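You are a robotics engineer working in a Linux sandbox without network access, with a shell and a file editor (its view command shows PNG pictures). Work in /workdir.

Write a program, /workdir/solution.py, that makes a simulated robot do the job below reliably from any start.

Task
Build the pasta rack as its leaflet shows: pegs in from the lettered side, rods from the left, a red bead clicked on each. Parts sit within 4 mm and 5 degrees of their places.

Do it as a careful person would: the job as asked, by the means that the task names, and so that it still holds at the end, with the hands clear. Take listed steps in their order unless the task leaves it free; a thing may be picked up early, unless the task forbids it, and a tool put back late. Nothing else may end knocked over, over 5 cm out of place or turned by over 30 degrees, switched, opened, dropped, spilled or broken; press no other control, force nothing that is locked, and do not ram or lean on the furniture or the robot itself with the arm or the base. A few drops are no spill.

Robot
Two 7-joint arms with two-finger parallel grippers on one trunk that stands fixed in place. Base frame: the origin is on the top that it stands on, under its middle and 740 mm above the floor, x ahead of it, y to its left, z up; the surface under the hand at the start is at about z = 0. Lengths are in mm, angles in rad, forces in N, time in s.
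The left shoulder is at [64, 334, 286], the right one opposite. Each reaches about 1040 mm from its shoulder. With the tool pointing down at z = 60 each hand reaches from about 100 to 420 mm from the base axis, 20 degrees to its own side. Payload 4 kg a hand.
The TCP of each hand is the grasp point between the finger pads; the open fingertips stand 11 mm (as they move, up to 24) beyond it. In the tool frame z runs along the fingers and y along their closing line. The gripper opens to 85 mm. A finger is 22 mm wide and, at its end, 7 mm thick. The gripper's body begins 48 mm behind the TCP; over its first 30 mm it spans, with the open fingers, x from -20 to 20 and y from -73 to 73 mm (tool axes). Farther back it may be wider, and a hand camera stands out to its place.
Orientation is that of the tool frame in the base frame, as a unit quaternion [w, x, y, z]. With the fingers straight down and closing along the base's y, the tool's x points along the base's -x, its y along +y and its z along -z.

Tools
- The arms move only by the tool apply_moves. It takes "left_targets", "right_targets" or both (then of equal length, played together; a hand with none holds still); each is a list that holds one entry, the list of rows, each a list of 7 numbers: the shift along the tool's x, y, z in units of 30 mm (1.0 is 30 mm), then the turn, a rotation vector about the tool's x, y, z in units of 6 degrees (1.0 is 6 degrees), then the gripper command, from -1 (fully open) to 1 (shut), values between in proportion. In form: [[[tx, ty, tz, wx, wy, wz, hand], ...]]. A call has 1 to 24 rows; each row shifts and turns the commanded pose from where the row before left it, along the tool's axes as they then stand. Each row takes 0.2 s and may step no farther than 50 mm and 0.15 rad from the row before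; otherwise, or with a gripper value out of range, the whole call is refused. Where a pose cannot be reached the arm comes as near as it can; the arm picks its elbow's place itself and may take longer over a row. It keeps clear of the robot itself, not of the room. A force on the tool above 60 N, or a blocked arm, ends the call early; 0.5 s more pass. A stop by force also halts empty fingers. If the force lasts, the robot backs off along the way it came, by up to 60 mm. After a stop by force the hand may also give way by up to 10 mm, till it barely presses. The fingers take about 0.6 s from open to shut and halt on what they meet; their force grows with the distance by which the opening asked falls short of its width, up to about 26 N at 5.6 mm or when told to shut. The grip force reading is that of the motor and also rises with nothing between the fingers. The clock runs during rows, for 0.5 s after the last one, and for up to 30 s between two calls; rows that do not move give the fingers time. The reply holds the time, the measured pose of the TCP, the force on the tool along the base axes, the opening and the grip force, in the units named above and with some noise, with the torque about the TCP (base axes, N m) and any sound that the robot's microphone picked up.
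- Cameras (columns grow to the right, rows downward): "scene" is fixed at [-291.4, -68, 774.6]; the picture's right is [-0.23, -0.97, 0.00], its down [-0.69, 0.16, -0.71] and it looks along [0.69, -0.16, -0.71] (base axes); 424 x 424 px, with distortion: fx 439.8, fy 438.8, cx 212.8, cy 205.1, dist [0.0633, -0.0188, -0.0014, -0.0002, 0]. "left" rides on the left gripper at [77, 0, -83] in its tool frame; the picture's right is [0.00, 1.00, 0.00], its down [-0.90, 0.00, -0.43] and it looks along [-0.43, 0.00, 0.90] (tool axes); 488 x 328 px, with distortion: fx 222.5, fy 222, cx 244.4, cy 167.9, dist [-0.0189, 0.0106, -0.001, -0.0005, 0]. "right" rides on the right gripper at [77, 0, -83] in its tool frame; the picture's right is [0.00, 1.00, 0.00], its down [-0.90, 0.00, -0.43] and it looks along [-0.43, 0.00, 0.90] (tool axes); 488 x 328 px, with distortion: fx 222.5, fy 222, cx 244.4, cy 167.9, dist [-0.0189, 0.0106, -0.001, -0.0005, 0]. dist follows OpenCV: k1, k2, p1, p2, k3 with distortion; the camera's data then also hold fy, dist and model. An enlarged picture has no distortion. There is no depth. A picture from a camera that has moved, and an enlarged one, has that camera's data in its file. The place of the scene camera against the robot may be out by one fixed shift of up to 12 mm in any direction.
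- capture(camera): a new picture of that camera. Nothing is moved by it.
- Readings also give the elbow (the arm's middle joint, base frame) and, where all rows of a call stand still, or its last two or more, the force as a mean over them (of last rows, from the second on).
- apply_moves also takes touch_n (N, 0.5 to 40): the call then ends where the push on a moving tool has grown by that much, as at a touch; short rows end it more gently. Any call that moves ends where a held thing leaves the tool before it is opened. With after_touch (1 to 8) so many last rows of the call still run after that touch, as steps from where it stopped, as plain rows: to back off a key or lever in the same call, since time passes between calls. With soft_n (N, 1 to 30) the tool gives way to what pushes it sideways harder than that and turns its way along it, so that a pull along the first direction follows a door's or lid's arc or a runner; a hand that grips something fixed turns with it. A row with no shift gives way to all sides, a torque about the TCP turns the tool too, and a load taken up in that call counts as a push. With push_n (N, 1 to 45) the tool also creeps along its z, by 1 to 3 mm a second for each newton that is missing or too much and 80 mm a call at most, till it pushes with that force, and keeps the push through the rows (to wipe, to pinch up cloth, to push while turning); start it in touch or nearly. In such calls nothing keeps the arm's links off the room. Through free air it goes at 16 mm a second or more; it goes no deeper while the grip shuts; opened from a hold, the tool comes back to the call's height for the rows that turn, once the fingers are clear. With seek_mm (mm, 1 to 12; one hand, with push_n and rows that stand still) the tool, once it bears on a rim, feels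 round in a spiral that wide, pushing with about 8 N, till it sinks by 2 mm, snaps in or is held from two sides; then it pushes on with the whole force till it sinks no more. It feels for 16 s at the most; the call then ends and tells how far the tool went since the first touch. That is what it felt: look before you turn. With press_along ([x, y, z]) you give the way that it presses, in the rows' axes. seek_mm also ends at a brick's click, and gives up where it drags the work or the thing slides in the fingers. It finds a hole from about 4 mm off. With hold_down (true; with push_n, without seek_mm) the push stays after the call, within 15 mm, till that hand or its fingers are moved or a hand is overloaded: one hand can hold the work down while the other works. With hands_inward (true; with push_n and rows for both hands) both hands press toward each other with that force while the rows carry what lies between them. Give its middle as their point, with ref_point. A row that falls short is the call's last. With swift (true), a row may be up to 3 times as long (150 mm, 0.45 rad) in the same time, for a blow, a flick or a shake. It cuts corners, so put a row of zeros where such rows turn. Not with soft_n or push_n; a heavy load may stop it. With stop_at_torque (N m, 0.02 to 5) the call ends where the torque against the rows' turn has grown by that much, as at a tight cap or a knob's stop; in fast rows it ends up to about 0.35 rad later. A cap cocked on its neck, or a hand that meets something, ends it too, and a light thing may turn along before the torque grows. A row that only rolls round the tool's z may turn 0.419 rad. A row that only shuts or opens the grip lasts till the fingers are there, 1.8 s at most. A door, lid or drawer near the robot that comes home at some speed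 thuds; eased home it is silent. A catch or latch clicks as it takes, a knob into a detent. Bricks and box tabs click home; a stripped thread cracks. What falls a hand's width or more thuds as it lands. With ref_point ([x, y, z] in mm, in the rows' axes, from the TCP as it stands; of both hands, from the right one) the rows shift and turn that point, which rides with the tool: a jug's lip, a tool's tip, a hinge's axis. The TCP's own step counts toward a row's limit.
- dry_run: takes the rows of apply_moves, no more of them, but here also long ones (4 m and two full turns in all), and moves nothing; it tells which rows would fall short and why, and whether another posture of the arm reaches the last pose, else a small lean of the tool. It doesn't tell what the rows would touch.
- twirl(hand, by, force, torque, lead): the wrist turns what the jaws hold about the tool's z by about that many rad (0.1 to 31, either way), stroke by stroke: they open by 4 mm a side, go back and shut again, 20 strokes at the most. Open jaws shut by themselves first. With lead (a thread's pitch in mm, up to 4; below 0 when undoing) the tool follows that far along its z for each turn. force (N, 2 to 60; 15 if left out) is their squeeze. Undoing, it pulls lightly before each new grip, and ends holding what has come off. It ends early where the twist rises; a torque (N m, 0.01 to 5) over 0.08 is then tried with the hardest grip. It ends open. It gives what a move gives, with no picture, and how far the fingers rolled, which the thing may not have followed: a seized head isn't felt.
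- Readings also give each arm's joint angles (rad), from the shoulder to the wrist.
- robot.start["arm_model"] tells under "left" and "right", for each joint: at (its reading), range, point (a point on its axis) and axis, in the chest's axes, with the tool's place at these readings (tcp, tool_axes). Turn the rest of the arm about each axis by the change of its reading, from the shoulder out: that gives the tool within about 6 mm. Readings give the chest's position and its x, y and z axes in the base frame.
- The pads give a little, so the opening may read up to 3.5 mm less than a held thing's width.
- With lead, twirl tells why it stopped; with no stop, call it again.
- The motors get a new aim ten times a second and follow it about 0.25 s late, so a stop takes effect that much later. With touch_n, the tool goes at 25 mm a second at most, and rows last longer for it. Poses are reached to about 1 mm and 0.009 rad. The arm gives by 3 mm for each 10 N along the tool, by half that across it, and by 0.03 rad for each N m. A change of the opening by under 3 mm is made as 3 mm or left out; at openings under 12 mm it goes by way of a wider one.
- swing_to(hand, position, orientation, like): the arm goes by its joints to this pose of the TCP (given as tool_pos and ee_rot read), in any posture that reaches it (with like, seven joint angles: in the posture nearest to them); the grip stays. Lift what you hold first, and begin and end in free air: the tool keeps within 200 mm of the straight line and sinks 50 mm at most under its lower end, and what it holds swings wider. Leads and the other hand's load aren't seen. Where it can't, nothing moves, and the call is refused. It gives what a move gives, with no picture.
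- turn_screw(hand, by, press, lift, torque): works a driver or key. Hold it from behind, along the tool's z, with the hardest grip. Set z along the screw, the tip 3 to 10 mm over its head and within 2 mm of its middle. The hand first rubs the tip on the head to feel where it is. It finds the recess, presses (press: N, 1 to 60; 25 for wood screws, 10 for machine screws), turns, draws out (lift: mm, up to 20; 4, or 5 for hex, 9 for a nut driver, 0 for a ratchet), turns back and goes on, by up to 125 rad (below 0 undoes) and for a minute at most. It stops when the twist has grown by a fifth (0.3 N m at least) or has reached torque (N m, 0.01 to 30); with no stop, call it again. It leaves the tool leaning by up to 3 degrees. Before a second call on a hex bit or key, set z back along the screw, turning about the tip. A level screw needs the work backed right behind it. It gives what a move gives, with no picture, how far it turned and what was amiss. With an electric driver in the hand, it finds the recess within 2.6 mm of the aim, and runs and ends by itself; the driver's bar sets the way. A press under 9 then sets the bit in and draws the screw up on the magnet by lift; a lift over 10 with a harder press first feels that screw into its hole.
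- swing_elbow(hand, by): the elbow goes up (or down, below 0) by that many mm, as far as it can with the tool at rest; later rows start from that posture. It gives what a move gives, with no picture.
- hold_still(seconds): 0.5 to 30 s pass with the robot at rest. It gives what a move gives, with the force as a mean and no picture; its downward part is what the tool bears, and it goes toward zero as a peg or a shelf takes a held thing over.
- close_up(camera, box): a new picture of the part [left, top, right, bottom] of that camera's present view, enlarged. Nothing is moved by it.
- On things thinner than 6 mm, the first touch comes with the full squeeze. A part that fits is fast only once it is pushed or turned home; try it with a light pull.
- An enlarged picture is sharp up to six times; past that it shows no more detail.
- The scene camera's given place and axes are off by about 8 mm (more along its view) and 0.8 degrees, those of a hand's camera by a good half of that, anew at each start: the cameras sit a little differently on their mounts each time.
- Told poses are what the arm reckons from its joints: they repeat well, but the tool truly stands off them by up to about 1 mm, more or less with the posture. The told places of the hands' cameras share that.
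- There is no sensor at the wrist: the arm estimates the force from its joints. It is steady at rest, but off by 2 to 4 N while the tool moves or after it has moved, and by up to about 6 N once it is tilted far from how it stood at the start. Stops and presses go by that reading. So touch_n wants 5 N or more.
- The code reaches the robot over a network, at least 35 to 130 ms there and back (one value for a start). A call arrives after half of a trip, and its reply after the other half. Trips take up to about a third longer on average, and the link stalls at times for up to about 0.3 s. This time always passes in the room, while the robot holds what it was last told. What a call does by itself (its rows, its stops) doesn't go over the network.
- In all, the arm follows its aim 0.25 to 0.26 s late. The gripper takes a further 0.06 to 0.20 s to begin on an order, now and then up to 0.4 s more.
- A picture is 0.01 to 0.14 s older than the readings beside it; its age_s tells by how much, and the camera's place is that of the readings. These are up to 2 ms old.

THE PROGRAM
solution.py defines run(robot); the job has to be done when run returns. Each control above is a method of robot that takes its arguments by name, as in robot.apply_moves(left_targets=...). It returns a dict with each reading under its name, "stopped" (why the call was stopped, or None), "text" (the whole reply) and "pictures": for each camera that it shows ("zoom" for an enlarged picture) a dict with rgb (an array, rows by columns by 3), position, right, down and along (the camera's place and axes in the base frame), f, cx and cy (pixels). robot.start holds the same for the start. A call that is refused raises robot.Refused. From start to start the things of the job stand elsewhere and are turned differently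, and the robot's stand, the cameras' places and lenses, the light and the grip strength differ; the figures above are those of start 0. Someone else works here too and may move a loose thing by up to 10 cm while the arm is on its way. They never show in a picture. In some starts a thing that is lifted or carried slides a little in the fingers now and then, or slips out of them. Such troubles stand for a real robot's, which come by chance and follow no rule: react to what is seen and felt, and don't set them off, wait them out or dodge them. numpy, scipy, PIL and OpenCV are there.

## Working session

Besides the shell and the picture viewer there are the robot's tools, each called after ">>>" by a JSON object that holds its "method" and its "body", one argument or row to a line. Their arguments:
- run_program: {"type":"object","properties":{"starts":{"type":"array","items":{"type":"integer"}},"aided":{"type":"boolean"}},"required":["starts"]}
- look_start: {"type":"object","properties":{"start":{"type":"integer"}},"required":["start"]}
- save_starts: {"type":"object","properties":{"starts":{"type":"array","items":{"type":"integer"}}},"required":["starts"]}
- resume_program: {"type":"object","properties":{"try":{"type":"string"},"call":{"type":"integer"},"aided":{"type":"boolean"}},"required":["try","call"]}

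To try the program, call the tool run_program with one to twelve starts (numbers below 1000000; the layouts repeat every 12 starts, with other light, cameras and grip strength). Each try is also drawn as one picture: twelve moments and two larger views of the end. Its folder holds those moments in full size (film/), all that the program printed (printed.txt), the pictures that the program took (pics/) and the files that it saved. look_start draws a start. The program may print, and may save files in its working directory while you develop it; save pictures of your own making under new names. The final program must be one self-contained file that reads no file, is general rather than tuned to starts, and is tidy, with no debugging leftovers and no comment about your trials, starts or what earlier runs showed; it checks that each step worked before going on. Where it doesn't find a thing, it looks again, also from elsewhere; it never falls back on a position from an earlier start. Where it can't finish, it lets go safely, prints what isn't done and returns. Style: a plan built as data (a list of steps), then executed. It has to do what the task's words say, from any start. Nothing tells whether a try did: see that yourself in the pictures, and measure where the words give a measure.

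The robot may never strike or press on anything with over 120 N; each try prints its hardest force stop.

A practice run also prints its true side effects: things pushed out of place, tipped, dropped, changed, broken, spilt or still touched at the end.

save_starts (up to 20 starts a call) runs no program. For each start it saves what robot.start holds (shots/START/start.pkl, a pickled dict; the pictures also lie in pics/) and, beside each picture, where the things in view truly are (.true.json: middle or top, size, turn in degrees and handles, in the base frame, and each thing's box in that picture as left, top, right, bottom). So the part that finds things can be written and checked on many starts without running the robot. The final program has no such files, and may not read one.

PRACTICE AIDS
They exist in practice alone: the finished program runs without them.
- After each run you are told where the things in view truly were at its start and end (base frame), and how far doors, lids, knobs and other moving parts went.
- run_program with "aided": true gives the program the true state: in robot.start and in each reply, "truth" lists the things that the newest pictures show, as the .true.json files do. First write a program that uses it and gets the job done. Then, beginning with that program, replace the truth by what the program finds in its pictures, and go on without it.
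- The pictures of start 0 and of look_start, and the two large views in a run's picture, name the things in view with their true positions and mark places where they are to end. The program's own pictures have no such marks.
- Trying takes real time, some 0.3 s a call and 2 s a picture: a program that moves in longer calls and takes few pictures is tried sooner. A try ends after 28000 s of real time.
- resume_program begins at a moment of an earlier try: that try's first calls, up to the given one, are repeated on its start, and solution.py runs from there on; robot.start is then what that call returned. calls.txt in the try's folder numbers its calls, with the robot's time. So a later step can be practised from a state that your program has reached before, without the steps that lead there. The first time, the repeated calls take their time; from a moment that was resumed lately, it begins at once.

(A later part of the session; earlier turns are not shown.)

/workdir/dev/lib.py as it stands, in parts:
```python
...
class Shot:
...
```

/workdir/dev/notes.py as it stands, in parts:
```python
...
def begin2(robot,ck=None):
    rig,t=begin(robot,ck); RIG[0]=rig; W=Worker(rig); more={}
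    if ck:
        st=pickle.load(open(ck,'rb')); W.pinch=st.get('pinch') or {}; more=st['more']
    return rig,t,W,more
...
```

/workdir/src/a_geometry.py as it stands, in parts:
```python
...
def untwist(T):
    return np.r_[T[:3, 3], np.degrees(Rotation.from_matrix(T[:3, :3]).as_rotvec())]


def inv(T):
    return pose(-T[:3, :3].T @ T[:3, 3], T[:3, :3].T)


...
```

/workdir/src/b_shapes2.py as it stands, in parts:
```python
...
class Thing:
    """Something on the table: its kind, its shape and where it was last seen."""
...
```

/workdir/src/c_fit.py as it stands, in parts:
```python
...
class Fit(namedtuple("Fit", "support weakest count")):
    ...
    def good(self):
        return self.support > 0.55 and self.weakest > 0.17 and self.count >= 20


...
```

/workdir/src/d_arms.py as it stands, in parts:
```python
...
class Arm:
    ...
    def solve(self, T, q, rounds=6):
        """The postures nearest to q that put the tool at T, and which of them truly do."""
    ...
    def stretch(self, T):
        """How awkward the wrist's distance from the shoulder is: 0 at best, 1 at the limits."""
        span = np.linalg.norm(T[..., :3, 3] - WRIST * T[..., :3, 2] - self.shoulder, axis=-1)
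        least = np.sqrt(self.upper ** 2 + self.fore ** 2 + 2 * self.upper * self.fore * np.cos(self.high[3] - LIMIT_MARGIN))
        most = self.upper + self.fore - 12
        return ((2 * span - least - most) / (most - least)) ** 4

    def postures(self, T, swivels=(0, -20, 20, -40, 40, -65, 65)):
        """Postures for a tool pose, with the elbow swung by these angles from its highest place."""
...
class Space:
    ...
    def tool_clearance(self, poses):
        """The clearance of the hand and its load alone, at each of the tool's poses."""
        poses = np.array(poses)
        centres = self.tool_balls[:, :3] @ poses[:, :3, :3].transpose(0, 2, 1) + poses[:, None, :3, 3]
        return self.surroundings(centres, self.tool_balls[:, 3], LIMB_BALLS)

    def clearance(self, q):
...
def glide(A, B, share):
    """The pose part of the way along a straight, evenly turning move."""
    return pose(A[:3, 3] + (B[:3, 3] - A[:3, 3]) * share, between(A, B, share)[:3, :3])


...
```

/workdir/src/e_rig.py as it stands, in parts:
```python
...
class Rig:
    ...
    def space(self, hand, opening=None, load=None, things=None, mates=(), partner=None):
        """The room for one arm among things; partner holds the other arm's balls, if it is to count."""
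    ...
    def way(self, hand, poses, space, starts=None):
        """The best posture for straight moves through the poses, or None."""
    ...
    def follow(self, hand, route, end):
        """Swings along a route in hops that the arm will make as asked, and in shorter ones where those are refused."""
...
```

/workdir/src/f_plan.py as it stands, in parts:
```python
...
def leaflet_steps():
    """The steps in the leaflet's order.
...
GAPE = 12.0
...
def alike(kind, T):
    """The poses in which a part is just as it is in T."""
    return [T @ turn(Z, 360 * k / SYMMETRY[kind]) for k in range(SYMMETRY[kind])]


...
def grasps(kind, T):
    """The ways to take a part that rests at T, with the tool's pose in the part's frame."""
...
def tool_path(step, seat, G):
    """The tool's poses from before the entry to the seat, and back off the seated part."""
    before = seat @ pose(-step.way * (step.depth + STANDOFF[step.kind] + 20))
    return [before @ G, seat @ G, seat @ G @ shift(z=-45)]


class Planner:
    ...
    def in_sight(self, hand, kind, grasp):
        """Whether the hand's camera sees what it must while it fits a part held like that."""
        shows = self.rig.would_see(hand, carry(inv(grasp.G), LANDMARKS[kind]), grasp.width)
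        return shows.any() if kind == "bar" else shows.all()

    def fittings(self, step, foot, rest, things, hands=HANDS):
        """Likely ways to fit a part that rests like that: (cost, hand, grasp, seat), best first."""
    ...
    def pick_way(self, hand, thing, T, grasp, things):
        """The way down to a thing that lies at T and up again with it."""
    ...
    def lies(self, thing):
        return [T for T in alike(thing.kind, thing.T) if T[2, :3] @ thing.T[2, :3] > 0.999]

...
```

```bash
cd /workdir && cat src/h_work.py src/j_fit.py
```

```text
# ------------------------------------------------------------------ handling the parts

ON_TABLE = (4, 4, 0.3, 0.2, 0.2, 3)
IN_HAND, SLID, SWUNG = (1.2, 0.5, 1.2, 0.5, 1, 0.5), (12, 0.5, 12, 0.5, 1, 0.5), (2, 0.5, 2, 0.5, 10, 0.5)
RING = [(0, 0)] + [tuple(radius * circle(1)[k, :2]) for radius, every in ((7, 4), (15, 2)) for k in range(0, 20, every)]


class Worker:
    """Takes, measures, sets down and fits parts."""

    def __init__(self, rig):
        self.rig, self.planner = rig, Planner(rig)
        self.pinch = {}

    def screens(self, view, thing):
        """What may stand between a camera and a thing."""
        held = {entry[0]: (hand, entry[1]) for hand, entry in self.rig.load.items() if entry}
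        screens = []
        for t in self.rig.things:
            T = self.rig.sighted(held[t][0]) @ held[t][1] if t in held else t.T
            if t is not thing and np.linalg.norm(T[:3, 3] - thing.T[:3, 3]) < 450 and t.kind in SHAPES:
                screens.append((t.shape, lambda T=T: view.of(T), 1.5 if t in held else -0.3))
        return screens

    def measure(self, view, thing, leeway=ON_TABLE, pivot=None):
        """Refines where a thing is from a picture, and tells whether it was seen there."""
        pivot, screens = pose(thing.middle) if pivot is None else pivot, self.screens(view, thing)
        wide = np.maximum(leeway, (15, 15, 0, 0, 0, 5))
        guesses = [(0, Loose(thing.T, leeway, pivot))] + [(0.08, Loose(thing.T, wide, pivot, (x, y, 0, 0, 0, 0))) for x, y in RING]
        loose, result = best_fit(lambda loose: [Sight(view, thing.shape, lambda: view.of(loose.T), screens)], guesses, 0.8)
        note("measure", thing.kind, Sight(view, thing.shape, lambda: view.of(loose.T), screens), loose, result)
        if result.good:
            thing.T = loose.T
        return result.good

    def measure_held(self, hand, close_view=None):
        """Refines how the hand holds its load, which may have slid or swung between the pads."""
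        rig, pinch = self.rig, self.pinch[hand]
        thing, H = rig.load[hand]
        thing.T = rig.sighted(hand) @ H
        views = [close_view] if close_view else []

        def sights(loose):
            return [Sight(view, thing.shape, lambda view=view: view.of_held(loose.T), self.screens(view, thing)) for view in views]

        if views:
            loose, result = best_fit(sights, [(0, Loose(H, IN_HAND, pinch))])
        if not views or result.weakest < 0.7 or loose.strain > 1:
            views.append(rig.look(hand, carry(thing.T, corners(thing.shape))))
            guesses = [(0, Loose(H, IN_HAND, pinch))] + [(0.04, Loose(H, SLID, pinch, (x, 0, z, 0, 0, 0))) for x, z in RING]
            guesses += [(0.04, Loose(H, SWUNG, pinch, (0, 0, 0, 0, angle, 0))) for angle in (-3, 3, -7, 7, -12, 12)]
            loose, result = best_fit(sights, guesses, 0.94)
        note("held", thing.kind, sights(loose)[-1], loose, result)
        if not result.good:
            raise Trouble("the %s can't be made out in the fingers" % thing.kind)
        rig.load[hand] = thing, loose.T

    def take(self, thing, way, T, grasp):
        rig, hand = self.rig, way.hand
        thing.T = T
        rig.grip(hand, grasp.width + GAPE)
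        rig.travel(way)
        rig.call("hold_still", seconds=0.5)
        view = rig.look(hand, carry(thing.T, corners(thing.shape)))
        if not self.measure(view, thing):
            raise Trouble("the %s is not where it was" % thing.kind)
        at = rig.trimmed(hand, thing.T @ grasp.G)
        back = unit(way.poses[0][:3, 3] - way.poses[1][:3, 3])
        rig.slide(hand, moved(at, 45 * back), step=20)
        if rig.slide(hand, at, step=5, touch_n=12):
            rig.slide(hand, moved(at, 60 * back))
            raise Trouble("the fingers met something on their way to the %s" % thing.kind)
        held = inv(rig.sighted(hand)) @ thing.T
        held[1, 3] = inv(grasp.G)[1, 3]
        rig.grip(hand, 0)
        note("grip", rig, hand)
        rig.load[hand], self.pinch[hand] = (thing, held), shift(z=tip_reach(grasp.width) - 9)
        rig.slide(hand, moved(at, 12 * Z), step=6)
        rig.slide(hand, moved(at, 70 * Z), step=15)
        note("lifted", rig, hand)
        self.measure_held(hand)

    def release(self, hand, opening, back):
        rig = self.rig
        thing, H = rig.load[hand]
        thing.T = rig.sighted(hand) @ H
        rig.grip(hand, opening)
        rig.load[hand] = None
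        rig.slide(hand, moved(rig.aim[hand], back), step=12)

    def put(self, hand, spot, grasp):
        rig = self.rig
        thing, H = rig.load[hand]
        way = self.planner.put_way(hand, thing, spot, grasp._replace(G=inv(H)))
        if not way:
            raise Trouble("no way to set the %s down" % thing.kind)
        rig.travel(way)
        rig.slide(hand, moved(way.poses[1], 10 * Z), step=15)
        rig.slide(hand, moved(way.poses[1], -0.5 * Z), step=2.5, touch_n=8)
        note("put", rig, hand)
        self.release(hand, grasp.width + GAPE, 70 * Z)
        thing.T = spot
        self.measure(rig.look(hand, carry(thing.T, corners(thing.shape))), thing)


# ------------------------------------------------------------------ fitting the parts

NUDGES = ((0, 0), (0, 0), (1.3, 0), (-1.3, 0), (0, 1.3), (0, -1.3))
FOOT_STAYS = (2, 2, 0.2, 0.1, 0.1, 1)
BAR_SWAYS = (2.5, 2.5, 0.6, 0.7, 0.7, 1.2)


class Fitter:
    """Brings a held part into its seat on the rack."""

    def __init__(self, worker):
        self.worker, self.rig, self.planner = worker, worker.rig, worker.planner
        self.rack = {}

    def seat(self, step):
        """Where a part belongs, going by where its mates were last seen."""
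        mates = [self.rack[name].T for name in step.mates]
        nominal = self.rack["foot"].T @ step.seat
        if step.kind == "bar":
            return mates[0] @ shift(z=POST_LENGTH - BAR_SINK)
        if step.kind == "rod":
            left, right = (carry(T, (-BAR_SIDE, step.seat[1, 3], BAR_HOLE_Z)) for T in mates)
            return facing(left, right - left, nominal[:3, 0])
        if step.kind == "bead":
            return facing(carry(mates[0], (0, 0, ROD_SHAFT - BEAD_SINK)), mates[0][:3, 2], nominal[:3, 0])
        return nominal

    def goal(self, step, hand, short=0.0):
        """The tool's pose that holds the part so far short of its seat."""
        return self.seat(step) @ pose(-step.way * short) @ inv(self.rig.load[hand][1])

    def short(self, step, hand):
        """How far the held part is from its seat, along its way in."""
        return -(inv(self.seat(step)) @ self.rig.sighted(hand) @ self.rig.load[hand][1])[:3, 3] @ step.way

    def approach(self, step, hand, grasp):
        rig = self.rig
        grasp = grasp._replace(G=inv(rig.load[hand][1]))
        way = self.planner.fit_way(step, hand, grasp, self.seat(step), rig.things, list(self.rack.values()), rig.fixed(hand))
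        if not way:
            raise Trouble("no way to the seat of the %s" % step.name)
        rig.travel(way)

    def eye_socket(self, step, hand):
        """Holds the part before its socket and measures both."""
        rig, foot = self.rig, self.rack["foot"]
        rig.slide(hand, self.goal(step, hand, step.depth + STANDOFF[step.kind]), step=10)
        view = rig.look(hand, carry(foot.T, [(step.seat[0, 3] + x, y, z) for x in (-30, 30) for y in (-50, 35) for z in (18, 80)]))
        self.worker.measure(view, foot, FOOT_STAYS)
        self.worker.measure_held(hand, view)

    def eye_post(self, step, hand):
        """Holds the bar beside the top of its post and measures both."""
        rig, post = self.rig, self.rack[step.mates[0]]
        top = post.T @ shift(z=POST_LENGTH)
        marks = carry(top, [(x, y, z) for x in (-12, 12) for y in (-18, 18) for z in (0, -30)])
        above = self.goal(step, hand, step.depth + 15)
        beside = [moved(above, top[:3, :2] @ (x * np.sign(step.seat[0, 3]), y)) for x in (48, 62) for y in range(-90, 91, 15)]
        rig.slide(hand, max(beside, key=lambda T: rig.would_see(hand, carry(inv(T), marks), rig.opening(hand), rig.load[hand]).sum()
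                            - apart(T, above)[0] / 200), step=15)
        view = rig.look(hand, marks, 20)
        self.worker.measure(view, post, (0.3, 0.3, 0.3, 0.8, 0.8, 1), post.T)
        self.worker.measure_held(hand)
        rig.slide(hand, self.goal(step, hand, step.depth + 12), step=12)

    def before(self, step, hand, short, nudge=(0, 0)):
        """Brings the part's leading end exactly into line, so far short of its seat."""
        rig = self.rig
        lead = carry(rig.load[hand][1], max(step.way[2], 0) * step.depth * Z)
        return rig.settle(hand, moved(self.goal(step, hand, short), self.seat(step)[:3, :2] @ nudge), lead)

    def sink(self, step, hand, eye):
        """Pushes a post, peg or bar gently home, and starts afresh where it meets the rim."""
        rig = self.rig
        for nudge in NUDGES:
            eye(step, hand)
            way = self.seat(step)[:3, :3] @ step.way
            start = self.before(step, hand, step.depth + 3, nudge)
            for touch in (9, 14):
                rig.slide(hand, moved(start, way * (step.depth + 7)), step=3, touch_n=touch)
                short = self.short(step, hand)
                note("sink %.1f" % short, rig, hand)
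                if short < 2:
                    return
                if short > step.depth - 4:
                    break
            rig.slide(hand, moved(start, -way * 9), step=6)
        raise Trouble("the %s does not go in" % step.name)

    def eye_bars(self, step, hand, names):
        """Measures cross bars and the held rod in one picture; tells how far the first bar has given way."""
        bars = [self.rack[name] for name in names]
        view, was = self.rig.look(hand, carry(bars[0].T, corners(bars[0].shape)), 25), bars[0].T
        for bar in bars:
            self.worker.measure(view, bar, BAR_SWAYS, bar.T @ shift(z=BAR_HOLE_Z))
        self.worker.measure_held(hand, view)
        return carry(inv(was) @ bars[0].T, (0, step.seat[1, 3], BAR_HOLE_Z))[0]

    def thread(self, step, hand):
        """Feeds a rod through the left bar and then the right one, watching that neither is pushed along."""
        rig = self.rig
        for names, face in ((step.mates, step.depth), (step.mates[::-1], step.depth - 2 * SOCKET_X)):
            for nudge in NUDGES:
                rig.slide(hand, rig.trimmed(hand, self.goal(step, hand, face + 10)), step=5, touch_n=12)
                note("before", rig, hand)
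                self.eye_bars(step, hand, names)
                way = self.seat(step)[:3, 2]
                start = self.before(step, hand, face + 4, 1.4 * np.array(nudge))
                stopped = rig.slide(hand, moved(start, 16 * way), step=3, touch_n=7)
                note("entered", rig, hand)
                given = self.eye_bars(step, hand, names[:1])
                print("given", given, untwist(inv(self.seat(step)) @ rig.sighted(hand) @ rig.load[hand][1]))
                if not stopped and given < 5:
                    break
                rig.slide(hand, moved(start, -6 * way), step=4)
                self.eye_bars(step, hand, names[:1])
            else:
                raise Trouble("%s does not go into the %s" % (step.name, names[0]))
        rig.slide(hand, rig.trimmed(hand, self.goal(step, hand, 8)), step=5, touch_n=12)
        self.eye_bars(step, hand, step.mates)
        rig.slide(hand, rig.trimmed(hand, self.goal(step, hand, -0.5)), step=3, touch_n=7)
        note("home", rig, hand)
```

```bash
cd /workdir && for f in lib.py proto.py notes.py x8.py x9.py x12.py build.sh p.sh layouts.py mont.py; do echo "#### $f"; cat dev/$f; done
```

```text
#### lib.py
import glob,pickle,sys,time,json
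for _f in sorted(glob.glob('/workdir/src/*.py')): exec(compile(open(_f).read(),_f,'exec'))
np.set_printoptions(precision=2, suppress=True, linewidth=170)
def draw(sights,sc=2,gamma=1):
    v=sights[0].view
    im=cv2.resize((255*(v.rgb/255.)**gamma).astype(np.uint8),None,fx=sc,fy=sc,interpolation=cv2.INTER_CUBIC)
    for s in sights:
        p,_,_=s.outline()
        for u in v.pixels(carry(s.place(),p)): cv2.circle(im,tuple(int(a) for a in ((u+.5)*sc-.5)*16),16,(0,255,0),-1,cv2.LINE_AA,4)
        if hasattr(s,'target'):
            for u,e in zip(s.target,s.errors()):
                if abs(e)>1: cv2.circle(im,tuple(int(a) for a in ((u+.5)*sc-.5)*16),16,(255,0,255),-1,cv2.LINE_AA,4)
    return im
def mont(ims,cols,out='/tmp/m.png'):
    h=max(i.shape[0] for i in ims);w=max(i.shape[1] for i in ims)
    m=np.zeros((h*(-(-len(ims)//cols)),w*cols,3),np.uint8)
    for k,i in enumerate(ims): m[k//cols*h:k//cols*h+i.shape[0],k%cols*w:k%cols*w+i.shape[1]]=i if i.ndim==3 else i[...,None]
    cv2.imwrite(out,m[...,::-1])
def dimfit(sights,looses,make,dims,names,reaches=(2,1,1,.7,.7),sig=3):
    """joint fit of poses and dimensions (dev only)"""
    dims=np.array(dims,float)
    for reach in reaches:
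        for s in sights: s.shape=make(dims)[s.key]
        fit(sights,looses,(reach,))
        for s in sights: s.match(reach)
        free=[(l,k) for l in looses for k in range(6) if l.leeway[k]>0]
        err=lambda: np.concatenate([s.errors() for s in sights]); e=err(); J=[]
        for l,k in free:
            l.d[k]+=.01;J.append((err()-e)/.01);l.d[k]-=.01
        for k in range(len(dims)):
            d=dims.copy();d[k]+=.002;new=make(d);col=[]
            for s in sights:
                eye=inv(s.place())[:3,3]
                P=np.vstack([new[s.key].marks[:,:3],new[s.key].outline(eye)[0]])
                if not len(s.points): continue
                from scipy.spatial import cKDTree
                idx=cKDTree(P).query(s.points)[1]; old=s.points; e0=s.errors(); ok=np.linalg.norm(P[idx]-old,axis=1)<.01
                s.points=P[idx]; col.append((s.errors()-e0)/.002*ok); s.points=old
            J.append(np.concatenate(col))
        J=np.array(J).T; lee=np.r_[[l.leeway[k] for l,k in free],[sig]*len(dims)]; now=np.r_[[l.d[k] for l,k in free],np.zeros(len(dims))]
        sc=np.concatenate([np.full(len(s.points),s.scale) for s in sights]);tr=np.concatenate([s.trust for s in sights]); st=np.zeros(len(lee))
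        for sh in (1,.6,.4,.3,.25):
            w=tr/(1.5+.6*sc)**2/(1+((e+J@st)/np.maximum(sh*reach*sc,.6))**2)**2
            H=J.T@(J*w[:,None])+np.diag(lee**-2); st=-np.linalg.solve(H,J.T@(w*e)+now/lee**2)
        for (l,k),c in zip(free,st): l.d[k]+=c
        dims+=st[len(free):]
    for s in sights: s.shape=make(dims)[s.key]
    print('support',fit(sights,looses,(.7,)))
    for n,d,s in zip(names,dims,np.sqrt(np.diag(np.linalg.inv(H)))[len(free):]): print('  %s %.2f +- %.2f'%(n,d,s))
    return dims
def vload(d):
    v=View.__new__(View); v.__dict__.update(d); v.mount=Loose(d['mount'],[0]*6); v.slack=Loose(np.eye(4),(0.3,0.3,0.3,.06,.06,.06)); return v
def picload(path):
    p=json.load(open(path+'.json')); p['rgb']=cv2.imread(path+'.png')[...,::-1].copy(); return p
class Shot:
    Refused=Exception
    def __init__(s,n): s.start=pickle.load(open('/workdir/shots/%d/start.pkl'%n,'rb'))
#### proto.py

import pickle,time
np.set_printoptions(precision=2, suppress=True, linewidth=170)
def lying(kind,x,y,yaw):
    # truth convention: z axis of the part lies along (sin yaw, -cos yaw)
    d=np.array([np.sin(np.radians(yaw)),-np.cos(np.radians(yaw)),0])
    mid,z={'post':(115,9),'peg':((PEG_SHANK-PEG_HEAD)/2,8),'rod':((ROD_SHAFT-ROD_HEAD)/2,19)}[kind]
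    return Thing(kind,facing(np.array([x,y,z])-d*mid,d,Z))
def start10(rig):
    t=[Thing('foot',on_table(283.5,57.5,-93.8)),lying('post',521,-237,92+90*0),lying('post',460,-289,92),Thing('bar',on_table(393,-183,2)),Thing('bar',on_table(334,-255,-6)),
       lying('peg',249,-380,85),lying('peg',324,-465,108)]+[lying('rod',x,392.4,0) for x in (257,303,349,395,441)]+[Thing('bead',on_table(x,y,0)) for x,y in [(257,-128),(88,-181),(146,-208),(142,-350),(133,-302)]]
    for p in t[1:3]:
        m=p.middle; p.T=moved(turn(Z,-90)@moved(p.T,-m),m)
    t.append(Thing('leaflet',on_table(615,80,0),Shape().bulk((0,0,133),(200,470,266))))
    t.append(Thing('rest',on_table(349,401,0),Shape().bulk((0,0,7),(220,174,14))))
    rig.things=t; rig.walls=[(X,740),(-Y,720)]; rig.edges=[(-X,55),(Y,750)]
    rig.mounts['left'].pivot=twist(np.array([1.64,0.88,15.63,0.17,-0.35,-0.16]))
    rig.mounts['right'].pivot=twist(np.array([3.98,-0.74,-2.97,-0.36,0.15,-0.23]))
    return t
def watch(rig,hand,target,along,dist,downs=None):
    ways=[]
    sp=rig.space(hand,load=rig.load[hand],partner=rig.body(other(hand)))
    for d in downs or [X,-X,Y,-Y]:
        if np.linalg.norm(np.cross(unit(d),unit(along)))<.3: continue
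        w=rig.way(hand,[rig.viewpoint(hand,np.array(target,float),along,dist,np.array(d,float))],sp)
        if w: ways.append(w)
    if not ways: print('no view',target,along); return False
    rig.travel(min(ways,key=lambda w:w.cost)); rig.call('hold_still',seconds=.5); return True
def vdump(v):
    d=dict(v.__dict__); d['mount']=v.mount.T; d.pop('slack'); return d

def packed(r):
    r=dict(r)
    if r.get('pictures'): r['pictures']={k:dict(p,rgb=cv2.imencode('.png',np.asarray(p['rgb']),[cv2.IMWRITE_PNG_COMPRESSION,1])[1].tobytes()) for k,p in r['pictures'].items()}
    return r
def unpacked(r):
    if isinstance(r,dict) and r.get('pictures'): r['pictures']={k:dict(p,rgb=cv2.imdecode(np.frombuffer(p['rgb'],np.uint8),1)) for k,p in r['pictures'].items()}
    return r
class Counted:
    def __init__(s,robot,n=0):
        s.r=robot; s.n=n; s.start=robot.start; s.Refused=robot.Refused; s.f=None
        if False: s.f=open('tape.pkl','wb'); pickle.dump(packed(robot.start),s.f)
    def __getattr__(s,name):
        f=getattr(s.r,name)
        def g(**k):
            s.n+=1
            try: r=f(**k)
            except s.Refused as e:
                if s.f: pickle.dump((name,k,str(e)),s.f); s.f.flush()
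                raise
            if s.f: pickle.dump((name,k,packed(r)),s.f); s.f.flush()
            return r
        return g
class Tape:
    offline=True
    class Refused(Exception): pass
    def __init__(s,run):
        import glob
        s.f=open(glob.glob('/workdir/runs/%s*/tape.pkl'%run)[0],'rb'); s.start=unpacked(pickle.load(s.f))
    def __getattr__(s,name):
        def g(**k):
            n,kk,r=pickle.load(s.f); assert n==name,(n,name)
            if isinstance(r,str): raise s.Refused(r)
            return unpacked(r)
        return g
def say(rig,tag,hand):
    r=rig.reading
    txt=[l for l in r['text'].splitlines() if not l.startswith(('left_','right_','chest','clock','stopped')) and 'joints allow' not in l]
    print('#%d %s t=%.1f pos'%(rig.robot.n,tag,r['clock']),rig.tool(hand)[:3,3],'F',rig.force(hand),'M',r[hand+'_moment'],'open',rig.opening(hand),r[hand+'_grasp_force'],'|',r['stopped'],'|',txt)
def save(rig,tag,**more):
    st=dict(start=rig.robot.start,things=[(t.kind,t.T) for t in rig.things],aim=rig.aim,asked=rig.asked,
            load={h:l and (rig.things.index(l[0]),l[1]) for h,l in rig.load.items()},n=rig.robot.n,more=more,reading={k:v for k,v in rig.reading.items() if k!='pictures'})
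    pickle.dump(st,open('ck_%s.pkl'%tag,'wb')); print('CHECKPOINT',tag,rig.robot.n)
def begin(robot,ck=None):
    robot=Counted(robot)
    if ck:
        st=pickle.load(open(ck,'rb')); robot.start=st['start']; robot.n=st['n']
    rig=Rig(robot); t=start10(rig)
    if ck:
        for a,(k,T) in zip(t,st['things']): a.T=T
        rig.aim,rig.asked,rig.reading=st['aim'],st['asked'],st['reading']
        rig.load={h:l and (t[l[0]],l[1]) for h,l in st['load'].items()}
    return rig,t
def draw(sights,sc=2,gamma=1):
    v=sights[0].view
    im=cv2.resize((255*(v.rgb/255.)**gamma).astype(np.uint8),None,fx=sc,fy=sc,interpolation=cv2.INTER_CUBIC)
    for s in sights:
        p,_,_=s.outline()
        for u in v.pixels(carry(s.place(),p)): cv2.circle(im,tuple(int(a) for a in ((u+.5)*sc-.5)*16),16,(0,255,0),-1,cv2.LINE_AA,4)
        if hasattr(s,'target'):
            for u,e in zip(s.target,s.errors()):
                if abs(e)>1: cv2.circle(im,tuple(int(a) for a in ((u+.5)*sc-.5)*16),16,(255,0,255),-1,cv2.LINE_AA,4)
    return im

def overlay(rig,sights,tag): cv2.imwrite('ov_%03d_%s.png'%(rig.robot.n,tag),draw(sights)[...,::-1])

#### notes.py

RIG=[None]
def note(tag,a,b,c=None,r=None):
    rig=RIG[0]
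    if isinstance(b,Sight):
        if rig: overlay(rig,[b],tag+'_'+a)
        print('#%d %s %s sup %.2f %.2f n %d'%(rig.robot.n if rig else 0,tag,a,*r),c.d,c.doubt,'WIDE'*int(c.leeway.max()>9))
    elif c is not None: print('#%d'%a.robot.n,tag,b,a.joints(b),'->',c,a.tool(b)[:3,3],a.arms[b].tool(c[None])[0,:3,3])
    else: say(a,tag,b)
def save(rig,tag,W=None,**more):
    st=dict(start=rig.robot.start,things=[(t.kind,t.T) for t in rig.things],aim=rig.aim,asked=rig.asked,pinch=W and W.pinch,
            load={h:l and (rig.things.index(l[0]),l[1]) for h,l in rig.load.items()},n=rig.robot.n,more=more,reading={k:v for k,v in rig.reading.items() if k!='pictures'})
    pickle.dump(st,open('ck_%s.pkl'%tag,'wb')); print('CHECKPOINT',tag,rig.robot.n)
def begin2(robot,ck=None):
    rig,t=begin(robot,ck); RIG[0]=rig; W=Worker(rig); more={}
    if ck:
        st=pickle.load(open(ck,'rb')); W.pinch=st.get('pinch') or {}; more=st['more']
    return rig,t,W,more
def fetch(W,step,thing,rack,hands=HANDS):
    rig=W.rig; foot=rack[0]; P=W.planner
    d=P.direct(step,foot.T,thing,rack,hands)
    if not d:
        pick,T,grasp,spot=P.staging(step,foot.T,thing,rack,[site(foot.T)],hands); print('staging',pick.hand,grasp.tilt,untwist(spot))
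        W.take(thing,pick,T,grasp); W.put(pick.hand,spot,grasp)
        d=P.direct(step,foot.T,thing,rack,hands)
    _,pick,T,grasp,seat=d; print('direct',step.name,pick.hand,grasp.tilt,grasp.G[:3,3],untwist(inv(foot.T@step.seat)@seat))
    W.take(thing,pick,T,grasp)
    return pick.hand,grasp,inv(foot.T)@seat
def approach(W,step,hand,grasp,rel,rack):
    rig=W.rig; g=grasp._replace(G=inv(rig.load[hand][1]))
    way=W.planner.fit_way(step,hand,g,rack[0].T@rel,rig.things,rack,rig.fixed(hand)); rig.travel(way)
#### x8.py
def fetch(F,step,thing,hands=HANDS):
    W=F.worker; rig=W.rig; rack=list(F.rack.values()); foot=rack[0]; P=W.planner
    d=P.direct(step,foot.T,thing,rack,hands)
    if not d:
        pick,T,grasp,spot=P.staging(step,foot.T,thing,rack,[site(foot.T)],hands); print('staging',pick.hand,grasp.tilt,untwist(spot))
        W.take(thing,pick,T,grasp); W.put(pick.hand,spot,grasp)
        d=P.direct(step,foot.T,thing,rack,hands)
    _,pick,T,grasp=d; print('direct',step.name,pick.hand,grasp.tilt,grasp.G[:3,3],grasp.G[:3,2],grasp.G[:3,0])
    try: W.take(thing,pick,T,grasp)
    except Trouble as e:
        print('TROUBLE',e); rig.load[pick.hand]=None; rig.grip(pick.hand,60); rig.slide(pick.hand,moved(rig.aim[pick.hand],40*Z)); return fetch(F,step,thing,hands)
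    return pick.hand,grasp
def letgo(F,step,hand,grasp):
    W=F.worker; rig=W.rig; thing=rig.load[hand][0]
    print('at seat',untwist(inv(F.seat(step))@rig.look(hand).tool@rig.load[hand][1]))
    W.release(hand,grasp.width+GAPE/2,-45*rig.aim[hand][:3,2]); F.rack[step.name]=thing
    W.measure(rig.look(hand,carry(thing.T,corners(thing.shape))),thing,(1.5,1.5,1.5,1,1,1)); print('in foot',untwist(inv(F.rack['foot'].T@step.seat)@thing.T))
def peek(F,hand):
    rig=F.rig; sp=rig.space(hand,load=rig.load[hand])
    ws=[rig.way(hand,[facing((x,y,z),-Z,d)],sp) for x in (350,450) for y in (-100,0,100) for z in (420,) for d in (X,-X,Y,-Y)]
    rig.travel(min([w for w in ws if w],key=lambda w:w.cost)); rig.busy.add(hand)
    c=(rig.tool(hand)@rig.load[hand][1])[:3,3]; out=[]
    for al in [(0,.5,1),(0,-.5,1),(.5,0,1),(-.5,0,1),(.6,.6,1),(0,1,.8),(0,-1,.8),(.6,-.6,1),(-.6,.6,1),(-.6,-.6,1)]:
        try:
            if watch(rig,other(hand),c,al,170): out.append((rig.tool(hand)@rig.load[hand][1],vdump(rig.look(other(hand),c[None],30))))
        except Trouble as e: print(e)
        if len(out)==2: break
    pickle.dump(out,open('peek_%s.pkl'%rig.load[hand][0].kind,'wb')); rig.busy.clear()
#### x9.py
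def run(robot):
    rig,t,W,_=begin2(robot); F=Fitter(W); F.rack['foot']=t[0]; S=leaflet_steps()
    for k,th in ((0,t[1]),(1,t[2]),(4,t[3]),(5,t[4])):
        st=S[k]; hand,g=fetch(F,st,th)
        F.approach(st,hand,g); F.sink(st,hand,F.eye_post if st.kind=='bar' else F.eye_socket); letgo(F,st,hand,g)
        save(rig,'done%d'%k,W,rack={n:t.index(x) for n,x in F.rack.items()})
#### x12.py
def run(robot):
    rig,t,W,_=begin2(robot); F=Fitter(W); F.rack['foot']=t[0]; S=leaflet_steps()
    for k,th in ((0,t[1]),(1,t[2]),(4,t[4]),(5,t[3]),(6,t[7]),(7,t[8])):
        st=S[k]; hand,g=fetch(F,st,th)
        F.approach(st,hand,g)
        if st.kind=='rod': F.thread(st,hand)
        else: F.sink(st,hand,F.eye_post if st.kind=='bar' else F.eye_socket)
        letgo(F,st,hand,g)
        save(rig,'done%d'%k,W,rack={n:t.index(x) for n,x in F.rack.items()})
#### build.sh
#!/bin/bash
# build.sh [extra files]: joins the sources into solution.py
cd /workdir; cat src/*.py "$@" > solution.py; python3 -m py_compile solution.py
#### p.sh
#!/bin/bash
# p.sh [run] : printed text of a run, shortened
d=${1:+$(ls -d /workdir/runs/$1*)}; d=${d:-$(ls -d /workdir/runs/* | tail -1)}
sed -e 's/the force on the tool changed by as much as was asked.*got/TOUCH/; s/stopped in row/row/; s/ (\(right\|left\) hand)//; s/  */ /g' $d/printed.txt | cut -c1-${W:-170}
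#### layouts.py
import json,glob,numpy as np,cv2
def truth(s):
    seen={}
    for f in glob.glob('/workdir/shots/%d/pics/*.true.json'%s):
        d=json.load(open(f))
        for t in (d if isinstance(d,list) else d['things']): seen[(t['name'],tuple(t['centre']))]=t
    return list(seen.values())
if __name__=='__main__':
    ims=[]
    for s in range(12):
        im=np.full((330,620,3),255,np.uint8); P=lambda x,y:(int(340-y/3),int(270-x/3))
        for c,r in (((60,334),52),((60,-334),52),((0,0),55)): cv2.circle(im,P(*c),r//3,(0,0,0),1)
        for c in ((64,334),(64,-334)): cv2.circle(im,P(*c),277//3,(200,200,200),1)
        names=[]
        for t in truth(s):
            x,y,z=t['centre'];a=np.radians(t['yaw']);n=t['name'];sz=t['size'];col=(0,120,200)
            if 'post' in n: sz=[230,30]
            elif 'peg' in n or 'rod' in n and 'rest' not in n and sz[2]>200: sz=[sz[0],sz[2]]; col=(0,150,0)
            if 'bead' in n: col=(0,0,255)
            if 'bar' in n: col=(200,0,200)
            if not any(k in n for k in ('post','peg','drying','bead','bar','foot')): col=(120,120,120); names.append((n,t['centre'],t['size'],t['yaw']))
            R=np.array([[np.cos(a),-np.sin(a)],[np.sin(a),np.cos(a)]])
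            c=np.array([[1,1],[1,-1],[-1,-1],[-1,1]])*np.array(sz[:2])/2@R.T+(x,y)
            cv2.polylines(im,[np.array([P(*p) for p in c])],True,col,1)
            if 'foot' in n: cv2.circle(im,P(*(R@(0,-45)+(x,y))),3,col,-1)
            if 'peg' in n: cv2.circle(im,P(*(R@(0,-30)+(x,y))),3,col,-1)
            if 'drying' in n: cv2.circle(im,P(*(R@(0,135)+(x,y))),3,col,-1)
        print(s,names)
        cv2.putText(im,str(s),(5,20),0,.7,(0,0,0),2); cv2.rectangle(im,(0,0),(619,329),(0,0,0),1); ims.append(im)
    cv2.imwrite('/tmp/m.png',np.vstack([np.hstack(ims[k:k+3]) for k in range(0,12,3)]))
#### mont.py
import sys,numpy as np
from PIL import Image
# mont.py out cols flip scale files...
out,cols,flip,sc=sys.argv[1],int(sys.argv[2]),int(sys.argv[3]),float(sys.argv[4])
ims=[Image.open(f).convert('RGB') for f in sys.argv[5:]]
if flip: ims=[i.rotate(180) for i in ims]
ims=[i.resize((int(i.width*sc),int(i.height*sc)),Image.LANCZOS) for i in ims]
w=max(i.width for i in ims);h=max(i.height for i in ims)
m=Image.new('RGB',(w*cols,h*((len(ims)+cols-1)//cols)))
for k,i in enumerate(ims): m.paste(i,(k%cols*w,k//cols*h))
m.save(out)
```

```bash
cd /workdir && cat > /tmp/t1.py <<'EOF'
exec(open('/workdir/dev/lib.py').read()); exec(open('/workdir/dev/proto.py').read()); exec(open('/workdir/dev/notes.py').read())
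rig,t,W,more=begin2(Shot(10),'runs/022_start10/ck_done5.pkl')
P=W.planner; S=leaflet_steps(); rack={n:t[i] for n,i in more['rack'].items()}
print({n:untwist(x.T) for n,x in rack.items()})
foot=t[0]; st=S[6]; thing=t[7]
things=[x for x in rig.things if x is not thing]
fs=P.fittings(st,foot.T,thing.T,things)
print(len(fs))
for c,hand,g,seat in fs[:12]:
    pk=[bool(P.pick_way(hand,thing,T,g,things)) for T in P.lies(thing)]
    load = (Thing(st.kind, seat), inv(g.G)); path=tool_path(st,seat,g.G)
    sp=rig.space(hand,g.width,load,things,list(rack.values()))
    w1=rig.way(hand,path[:2],sp)
    print(round(c,2),hand,g.tilt,g.G[:3,3],g.G[:3,2],'pick',pk,'fit',bool(w1),sp.tool_clearance(path), len(rig.arms[hand].postures(path[0])), len(rig.arms[hand].postures(path[1])),path[0][:3,3],path[0][:3,2])
print(thing.T, len(P.lies(thing)))
EOF
python3 /tmp/t1.py
```

```text
{'foot': array([283.18,  57.69,  -0.02,  -0.02,  -0.02, -93.77]), 'left post': array([290.12, 170.53,  21.04,  -1.  ,  -0.32, -93.77]), 'right post': array([275.52, -57.27,  19.71,  -0.24,  -0.16, -93.43]), 'left cross bar': array([291.39, 173.  , 232.63,  -0.94,   0.08, -93.74]), 'right cross bar': array([275.64, -56.75, 232.26,  -0.53,   0.15, -93.6 ])}
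27
0.37 left 27 [ 19.38   0.   108.82] [-0.89  0.    0.45] pick [False] fit False [252.31  14.22  43.31] 14 17 [228.92 383.27 277.67] [-0.6  -0.42 -0.68]
0.38 left 27 [ 19.38   0.   108.82] [-0.89  0.    0.45] pick [False] fit False [254.47  25.49 292.27] 19 19 [223.11 383.65 281.04] [-0.33 -0.43 -0.84]
0.49 left 27 [ 19.38   0.   163.82] [-0.89  0.    0.45] pick [False] fit False [254.5   28.18 292.3 ] 17 18 [219.49 328.77 281.06] [-0.33 -0.43 -0.84]
0.51 left 27 [ 19.38   0.   163.82] [-0.89  0.    0.45] pick [False] fit False [252.34  17.7  283.18] 15 18 [225.3  328.39 277.7 ] [-0.6  -0.42 -0.68]
0.63 left 27 [ 19.38   0.   108.82] [-0.89  0.    0.45] pick [False] fit False [257.24  29.25 297.46] 19 22 [216.5  384.09 282.21] [-0.03 -0.45 -0.89]
0.64 left 27 [ 19.38   0.   163.82] [-0.89  0.    0.45] pick [False] fit False [257.26  31.74 297.48] 18 22 [212.88 329.21 282.23] [-0.03 -0.45 -0.89]
0.79 left 27 [19.38  0.   53.82] [-0.89  0.    0.45] pick [False] fit False [254.45   7.98  17.2 ] 13 20 [226.73 438.53 281.01] [-0.33 -0.43 -0.84]
0.83 left 38 [ 18.68   0.   162.15] [-0.79  0.    0.62] pick [False] fit False [252.5   31.56 279.78] 12 20 [224.97 330.09 277.17] [-0.55 -0.58 -0.6 ]
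0.87 left 38 [ 18.68   0.   162.15] [-0.79  0.    0.62] pick [False] fit False [240.98  12.42  11.17] 10 14 [229.13 329.81 272.2 ] [-0.72 -0.57 -0.39]
0.93 left 38 [ 18.68   0.   162.15] [-0.79  0.    0.62] pick [False] fit False [254.69  42.98 288.13] 16 20 [219.36 330.46 280.41] [-0.31 -0.6  -0.74]
0.93 left 15 [ 19.03   0.   164.9 ] [-0.97  0.    0.26] pick [False] fit False [254.1  254.23 295.07] 20 16 [219.3  327.7  280.74] [-0.35 -0.24 -0.91]
0.96 left 15 [ 19.03   0.   164.9 ] [-0.97  0.    0.26] pick [False] fit False [252.01 252.15 276.29] 17 14 [225.01 327.32 277.43] [-0.64 -0.22 -0.74]
[[  0.   -1.    0.  257. ]
 [  0.    0.   -1.  518.9]
 [  1.    0.    0.   19. ]
 [  0.    0.    0.    1. ]] 1
```

View /workdir/start0/pics/000_scene.png

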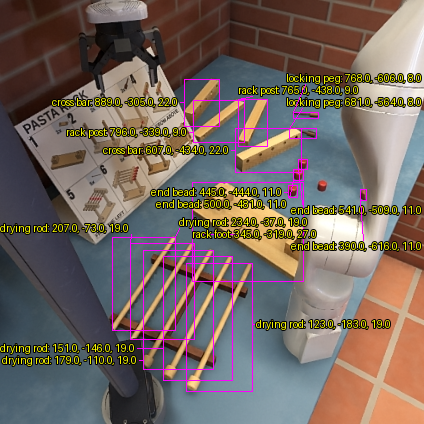

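```bash
cd /workdir && cat >> /tmp/t1.py <<'EOF'
c,hand,g,seat=fs[1]
load = (Thing(st.kind, seat), inv(g.G)); path=tool_path(st,seat,g.G)
sp=rig.space(hand,g.width,load,things,list(rack.values()))
q=rig.arms[hand].postures(path[0]); print(sp.clearance(q)); 
q=rig.arms[hand].postures(path[1]); print(sp.clearance(q)); 
print(sp.follow(path[:2])[1])
w=rig.way(hand,path[:2],sp); print(w and w.cost)
bare = rig.space(hand, g.width + GAPE / 2, things=things)
print(bare.tool_clearance(path))
at=thing.T@g.G; sp=rig.space(hand,g.width+GAPE,things=things); print(sp.tool_clearance([at]), rig.arms[hand].stretch(at), at)
for T in alike('rod',thing.T): print(T[2,:3])
EOF
python3 /tmp/t1.py | tail -42
```

```text
0.38 left 27 [ 19.38   0.   108.82] [-0.89  0.    0.45] pick [False] fit False [254.47  25.49 292.27] 19 19 [223.11 383.65 281.04] [-0.33 -0.43 -0.84]
0.49 left 27 [ 19.38   0.   163.82] [-0.89  0.    0.45] pick [False] fit False [254.5   28.18 292.3 ] 17 18 [219.49 328.77 281.06] [-0.33 -0.43 -0.84]
0.51 left 27 [ 19.38   0.   163.82] [-0.89  0.    0.45] pick [False] fit False [252.34  17.7  283.18] 15 18 [225.3  328.39 277.7 ] [-0.6  -0.42 -0.68]
0.63 left 27 [ 19.38   0.   108.82] [-0.89  0.    0.45] pick [False] fit False [257.24  29.25 297.46] 19 22 [216.5  384.09 282.21] [-0.03 -0.45 -0.89]
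0.64 left 27 [ 19.38   0.   163.82] [-0.89  0.    0.45] pick [False] fit False [257.26  31.74 297.48] 18 22 [212.88 329.21 282.23] [-0.03 -0.45 -0.89]
0.79 left 27 [19.38  0.   53.82] [-0.89  0.    0.45] pick [False] fit False [254.45   7.98  17.2 ] 13 20 [226.73 438.53 281.01] [-0.33 -0.43 -0.84]
0.83 left 38 [ 18.68   0.   162.15] [-0.79  0.    0.62] pick [False] fit False [252.5   31.56 279.78] 12 20 [224.97 330.09 277.17] [-0.55 -0.58 -0.6 ]
0.87 left 38 [ 18.68   0.   162.15] [-0.79  0.    0.62] pick [False] fit False [240.98  12.42  11.17] 10 14 [229.13 329.81 272.2 ] [-0.72 -0.57 -0.39]
0.93 left 38 [ 18.68   0.   162.15] [-0.79  0.    0.62] pick [False] fit False [254.69  42.98 288.13] 16 20 [219.36 330.46 280.41] [-0.31 -0.6  -0.74]
0.93 left 15 [ 19.03   0.   164.9 ] [-0.97  0.    0.26] pick [False] fit False [254.1  254.23 295.07] 20 16 [219.3  327.7  280.74] [-0.35 -0.24 -0.91]
0.96 left 15 [ 19.03   0.   164.9 ] [-0.97  0.    0.26] pick [False] fit False [252.01 252.15 276.29] 17 14 [225.01 327.32 277.43] [-0.64 -0.22 -0.74]
[[  0.   -1.    0.  257. ]
 [  0.    0.   -1.  518.9]
 [  1.    0.    0.   19. ]
 [  0.    0.    0.    1. ]] 1
[30. 30. 30. 30. 30. 30. 30. 30. 30. 30. 30. 30. 30. 30. 30. 30. 30. 30. 30.]
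[25.49 25.49 25.49 25.49 25.49 25.49 25.48 25.48 25.49 25.49 25.49 25.49 25.49 25.49 25.49 25.49 25.49 25.49 25.49]
[]
None
[253.49  25.49 291.29]
[-0.86] 0.7378739954902803 [[  0.     1.     0.   257.  ]
 [  0.89   0.    -0.45 410.08]
 [ -0.45   0.    -0.89  38.38]
 [  0.     0.     0.     1.  ]]
[1. 0. 0.]
[ 0.94 -0.34  0.  ]
[ 0.77 -0.64  0.  ]
[ 0.5  -0.87  0.  ]
[ 0.17 -0.98  0.  ]
[-0.17 -0.98  0.  ]
[-0.5  -0.87  0.  ]
[-0.77 -0.64  0.  ]
[-0.94 -0.34  0.  ]
[-1. -0.  0.]
[-0.94  0.34  0.  ]
[-0.77  0.64  0.  ]
[-0.5   0.87  0.  ]
[-0.17  0.98  0.  ]
[0.17 0.98 0.  ]
[0.5  0.87 0.  ]
[0.77 0.64 0.  ]
[0.94 0.34 0.  ]
```

```bash
cd /workdir && cat >> /tmp/t1.py <<'EOF'
print('-----')
sp=rig.space(hand,g.width,load,things,list(rack.values()))
q=rig.arms[hand].postures(path[0])
for k in range(14):
    T=glide(path[0],path[1],k/13); q,good=rig.arms[hand].solve(T,q); print(k,good.sum(),sp.clearance(q).max(),sp.tool_clearance([T]))
print([ (t.kind) for t in things if t in rack.values()], sp.bare, len(sp.tool_balls))
EOF
python3 /tmp/t1.py | sed -n '/-----/,$p'; ls runs/022_start10 runs/022_start10/pics | head -60
```

```text
-----
0 19 30.0 [254.47]
1 17 30.0 [254.48]
2 15 30.0 [254.49]
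3 15 30.0 [254.5]
4 15 30.0 [254.51]
5 15 30.0 [254.52]
6 15 30.0 [254.53]
7 15 9.527569915278672 [9.53]
8 13 -13.580286333716987 [-13.58]
9 11 -16.803168381997562 [-16.8]
10 11 -0.0731710013957132 [-0.08]
11 11 14.487606962830661 [14.48]
12 11 30.0 [33.73]
13 11 25.494674114397796 [25.49]
['foot', 'post', 'post', 'bar', 'bar'] 70 79
runs/022_start10:
calls.txt
ck_done0.pkl
ck_done1.pkl
ck_done4.pkl
ck_done5.pkl
film
film.png
ov_004_measure_post.png
ov_010_held_post.png
ov_019_held_post.png
ov_019_measure_foot.png
ov_025_measure_post.png
ov_033_measure_post.png
ov_039_held_post.png
ov_045_held_post.png
ov_045_measure_foot.png
ov_051_measure_post.png
ov_060_measure_bar.png
ov_066_held_bar.png
ov_080_measure_post.png
ov_081_held_bar.png
ov_091_measure_bar.png
ov_098_measure_bar.png
ov_104_held_bar.png
ov_108_measure_post.png
ov_109_held_bar.png
ov_117_measure_bar.png
pics
printed.txt
solution.py

runs/022_start10/pics:
000_left.json
000_left.png
000_right.json
000_right.png
000_scene.json
000_scene.png
005_zoom.json
005_zoom.png
012_right.json
012_right.png
023_zoom.json
023_zoom.png
027_right.json
027_right.png
031_right.json
031_right.png
041_zoom.json
041_zoom.png
048_zoom.json
048_zoom.png
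056_zoom.json
056_zoom.png
060_right.json
060_right.png
064_zoom.json
064_zoom.png
076_zoom.json
```

```bash
cd /workdir && cat > /tmp/t1.py <<'EOF'
exec(open('/workdir/dev/lib.py').read()); exec(open('/workdir/dev/proto.py').read()); exec(open('/workdir/dev/notes.py').read())
rig,t,W,more=begin2(Shot(10),'runs/022_start10/ck_done5.pkl')
P=W.planner; S=leaflet_steps(); rack={n:t[i] for n,i in more['rack'].items()}
foot=t[0]; st=S[6]; thing=t[7]
for g in grasps('rod',thing.T):
    if g.width==20: 
        paths=np.array([tool_path(st,seat,g.G) for seat in alike('rod',foot.T@st.seat)])
        sp=rig.space('left',26,things=[x for x in t if x is not thing])
        print(g.tilt,g.G[:3,3],g.G[:3,2],g.G[:3,0],P.in_sight('left','rod',g), rig.arms['left'].stretch(paths).max(1).min(), sp.tool_clearance(paths[:,1]).max())
EOF
python3 /tmp/t1.py
```

```text
0 [ 16.82   0.   -11.  ] [-1.  0.  0.] [0. 0. 1.] False 0.000288814695359176 -1.1102721611810464
0 [ 16.82   0.   -11.  ] [-1.  0.  0.] [ 0. -0. -1.] False 0.000288814695359176 -1.1102721611810464
15 [ 18.86   0.   -16.05] [-0.97  0.    0.26] [0.26 0.   0.97] False 0.0007231339033603379 -0.738935087646257
15 [ 18.86   0.   -16.05] [-0.97  0.    0.26] [-0.26  0.   -0.97] False 0.0007231339033603379 -0.738935087646257
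15 [18.86  0.   -5.95] [-0.97 -0.   -0.26] [-0.26  0.    0.97] False 0.0013657263845907764 -2.23354556410317
15 [18.86  0.   -5.95] [-0.97 -0.   -0.26] [ 0.26  0.   -0.97] False 0.0013657263845907764 -2.23354556410317
27 [ 19.22   0.   -17.1 ] [-0.89  0.    0.45] [0.45 0.   0.89] False 0.0040363386236964265 -3.0268526152711273
27 [ 19.22   0.   -17.1 ] [-0.89  0.    0.45] [-0.45  0.   -0.89] True 0.0040363386236964265 -3.0268526152711273
27 [19.22  0.   -4.9 ] [-0.89 -0.   -0.45] [-0.45  0.    0.89] False 0.004861614008520825 -0.8364189020422677
27 [19.22  0.   -4.9 ] [-0.89 -0.   -0.45] [ 0.45  0.   -0.89] False 0.004861614008520825 -0.8364189020422677
38 [ 18.54   0.   -18.74] [-0.79  0.    0.62] [0.62 0.   0.79] False 0.015178269852046285 -2.513535251259401
38 [ 18.54   0.   -18.74] [-0.79  0.    0.62] [-0.62 -0.   -0.79] True 0.015178269852046285 -2.513535251259401
38 [18.54  0.   -3.26] [-0.79 -0.   -0.62] [-0.62  0.    0.79] False 0.022116727884867862 -0.3076657145646262
38 [18.54  0.   -3.26] [-0.79 -0.   -0.62] [ 0.62 -0.   -0.79] False 0.022116727884867862 -0.3076657145646262
48 [ 17.11   0.   -20.61] [-0.67  0.    0.74] [0.74 0.   0.67] False 0.04948829048729406 -1.2730028007065637
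48 [ 17.11   0.   -20.61] [-0.67  0.    0.74] [-0.74 -0.   -0.67] True 0.04948829048729406 -1.2730028007065637
48 [17.11  0.   -1.39] [-0.67 -0.   -0.74] [ 0.74 -0.   -0.67] False 0.08585550421067159 -0.3537678639998143
58 [ 14.95   0.   -21.96] [-0.53  0.    0.85] [0.85 0.   0.53] False 0.13477688949057262 -0.3399880870378933
58 [ 14.95   0.   -21.96] [-0.53  0.    0.85] [-0.85 -0.   -0.53] True 0.13477688949057262 -0.3399880870378933
58 [14.95  0.   -0.04] [-0.53 -0.   -0.85] [ 0.85 -0.   -0.53] False 0.25562011867728185 -1.720962869749866
0 [ 16.82   0.   -14.  ] [-1.  0.  0.] [0. 0. 1.] False 0.00026355844086250714 1.889594366178284
0 [ 16.82   0.   -14.  ] [-1.  0.  0.] [ 0. -0. -1.] False 0.00026355844086250714 1.889594366178284
15 [ 18.86   0.   -19.05] [-0.97  0.    0.26] [0.26 0.   0.97] False 0.000750538626323593 2.260931439713045
15 [ 18.86   0.   -19.05] [-0.97  0.    0.26] [-0.26  0.   -0.97] False 0.000750538626323593 2.260931439713045
15 [18.86  0.   -8.95] [-0.97 -0.   -0.26] [-0.26  0.    0.97] False 0.001283356494886417 0.36780918490380454
15 [18.86  0.   -8.95] [-0.97 -0.   -0.26] [ 0.26  0.   -0.97] False 0.001283356494886417 0.36780918490380454
27 [ 19.22   0.   -20.1 ] [-0.89  0.    0.45] [0.45 0.   0.89] False 0.004420930184100979 -0.02698608791182533
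27 [ 19.22   0.   -20.1 ] [-0.89  0.    0.45] [-0.45  0.   -0.89] True 0.004420930184100979 -0.02698608791182533
27 [19.22  0.   -7.9 ] [-0.89 -0.   -0.45] [-0.45  0.    0.89] False 0.0044967922603239025 1.8718777588180417
27 [19.22  0.   -7.9 ] [-0.89 -0.   -0.45] [ 0.45  0.   -0.89] False 0.0044967922603239025 1.8718777588180417
38 [ 18.54   0.   -21.74] [-0.79  0.    0.62] [0.62 0.   0.79] False 0.014724835561355135 -0.6732592403039295
38 [ 18.54   0.   -21.74] [-0.79  0.    0.62] [-0.62 -0.   -0.79] True 0.014724835561355135 -0.6732592403039295
38 [18.54  0.   -6.26] [-0.79 -0.   -0.62] [-0.62  0.    0.79] False 0.022210900022661684 1.5525335820596355
38 [18.54  0.   -6.26] [-0.79 -0.   -0.62] [ 0.62 -0.   -0.79] False 0.022210900022661684 1.5525335820596355
48 [ 17.11   0.   -23.61] [-0.67  0.    0.74] [0.74 0.   0.67] False 0.04773438420875816 0.15383560686673237
48 [ 17.11   0.   -23.61] [-0.67  0.    0.74] [-0.74 -0.   -0.67] True 0.04773438420875816 0.15383560686673237
48 [17.11  0.   -4.39] [-0.67 -0.   -0.74] [ 0.74 -0.   -0.67] False 0.08707632166996589 0.08627599864442814
58 [ 14.95   0.   -24.96] [-0.53  0.    0.85] [0.85 0.   0.53] False 0.12967321269303392 0.9899030325636522
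58 [ 14.95   0.   -24.96] [-0.53  0.    0.85] [-0.85 -0.   -0.53] True 0.12967321269303392 0.9899030325636522
58 [14.95  0.   -3.04] [-0.53 -0.   -0.85] [ 0.85 -0.   -0.53] False 0.2606261143176312 -1.57838334430281
```

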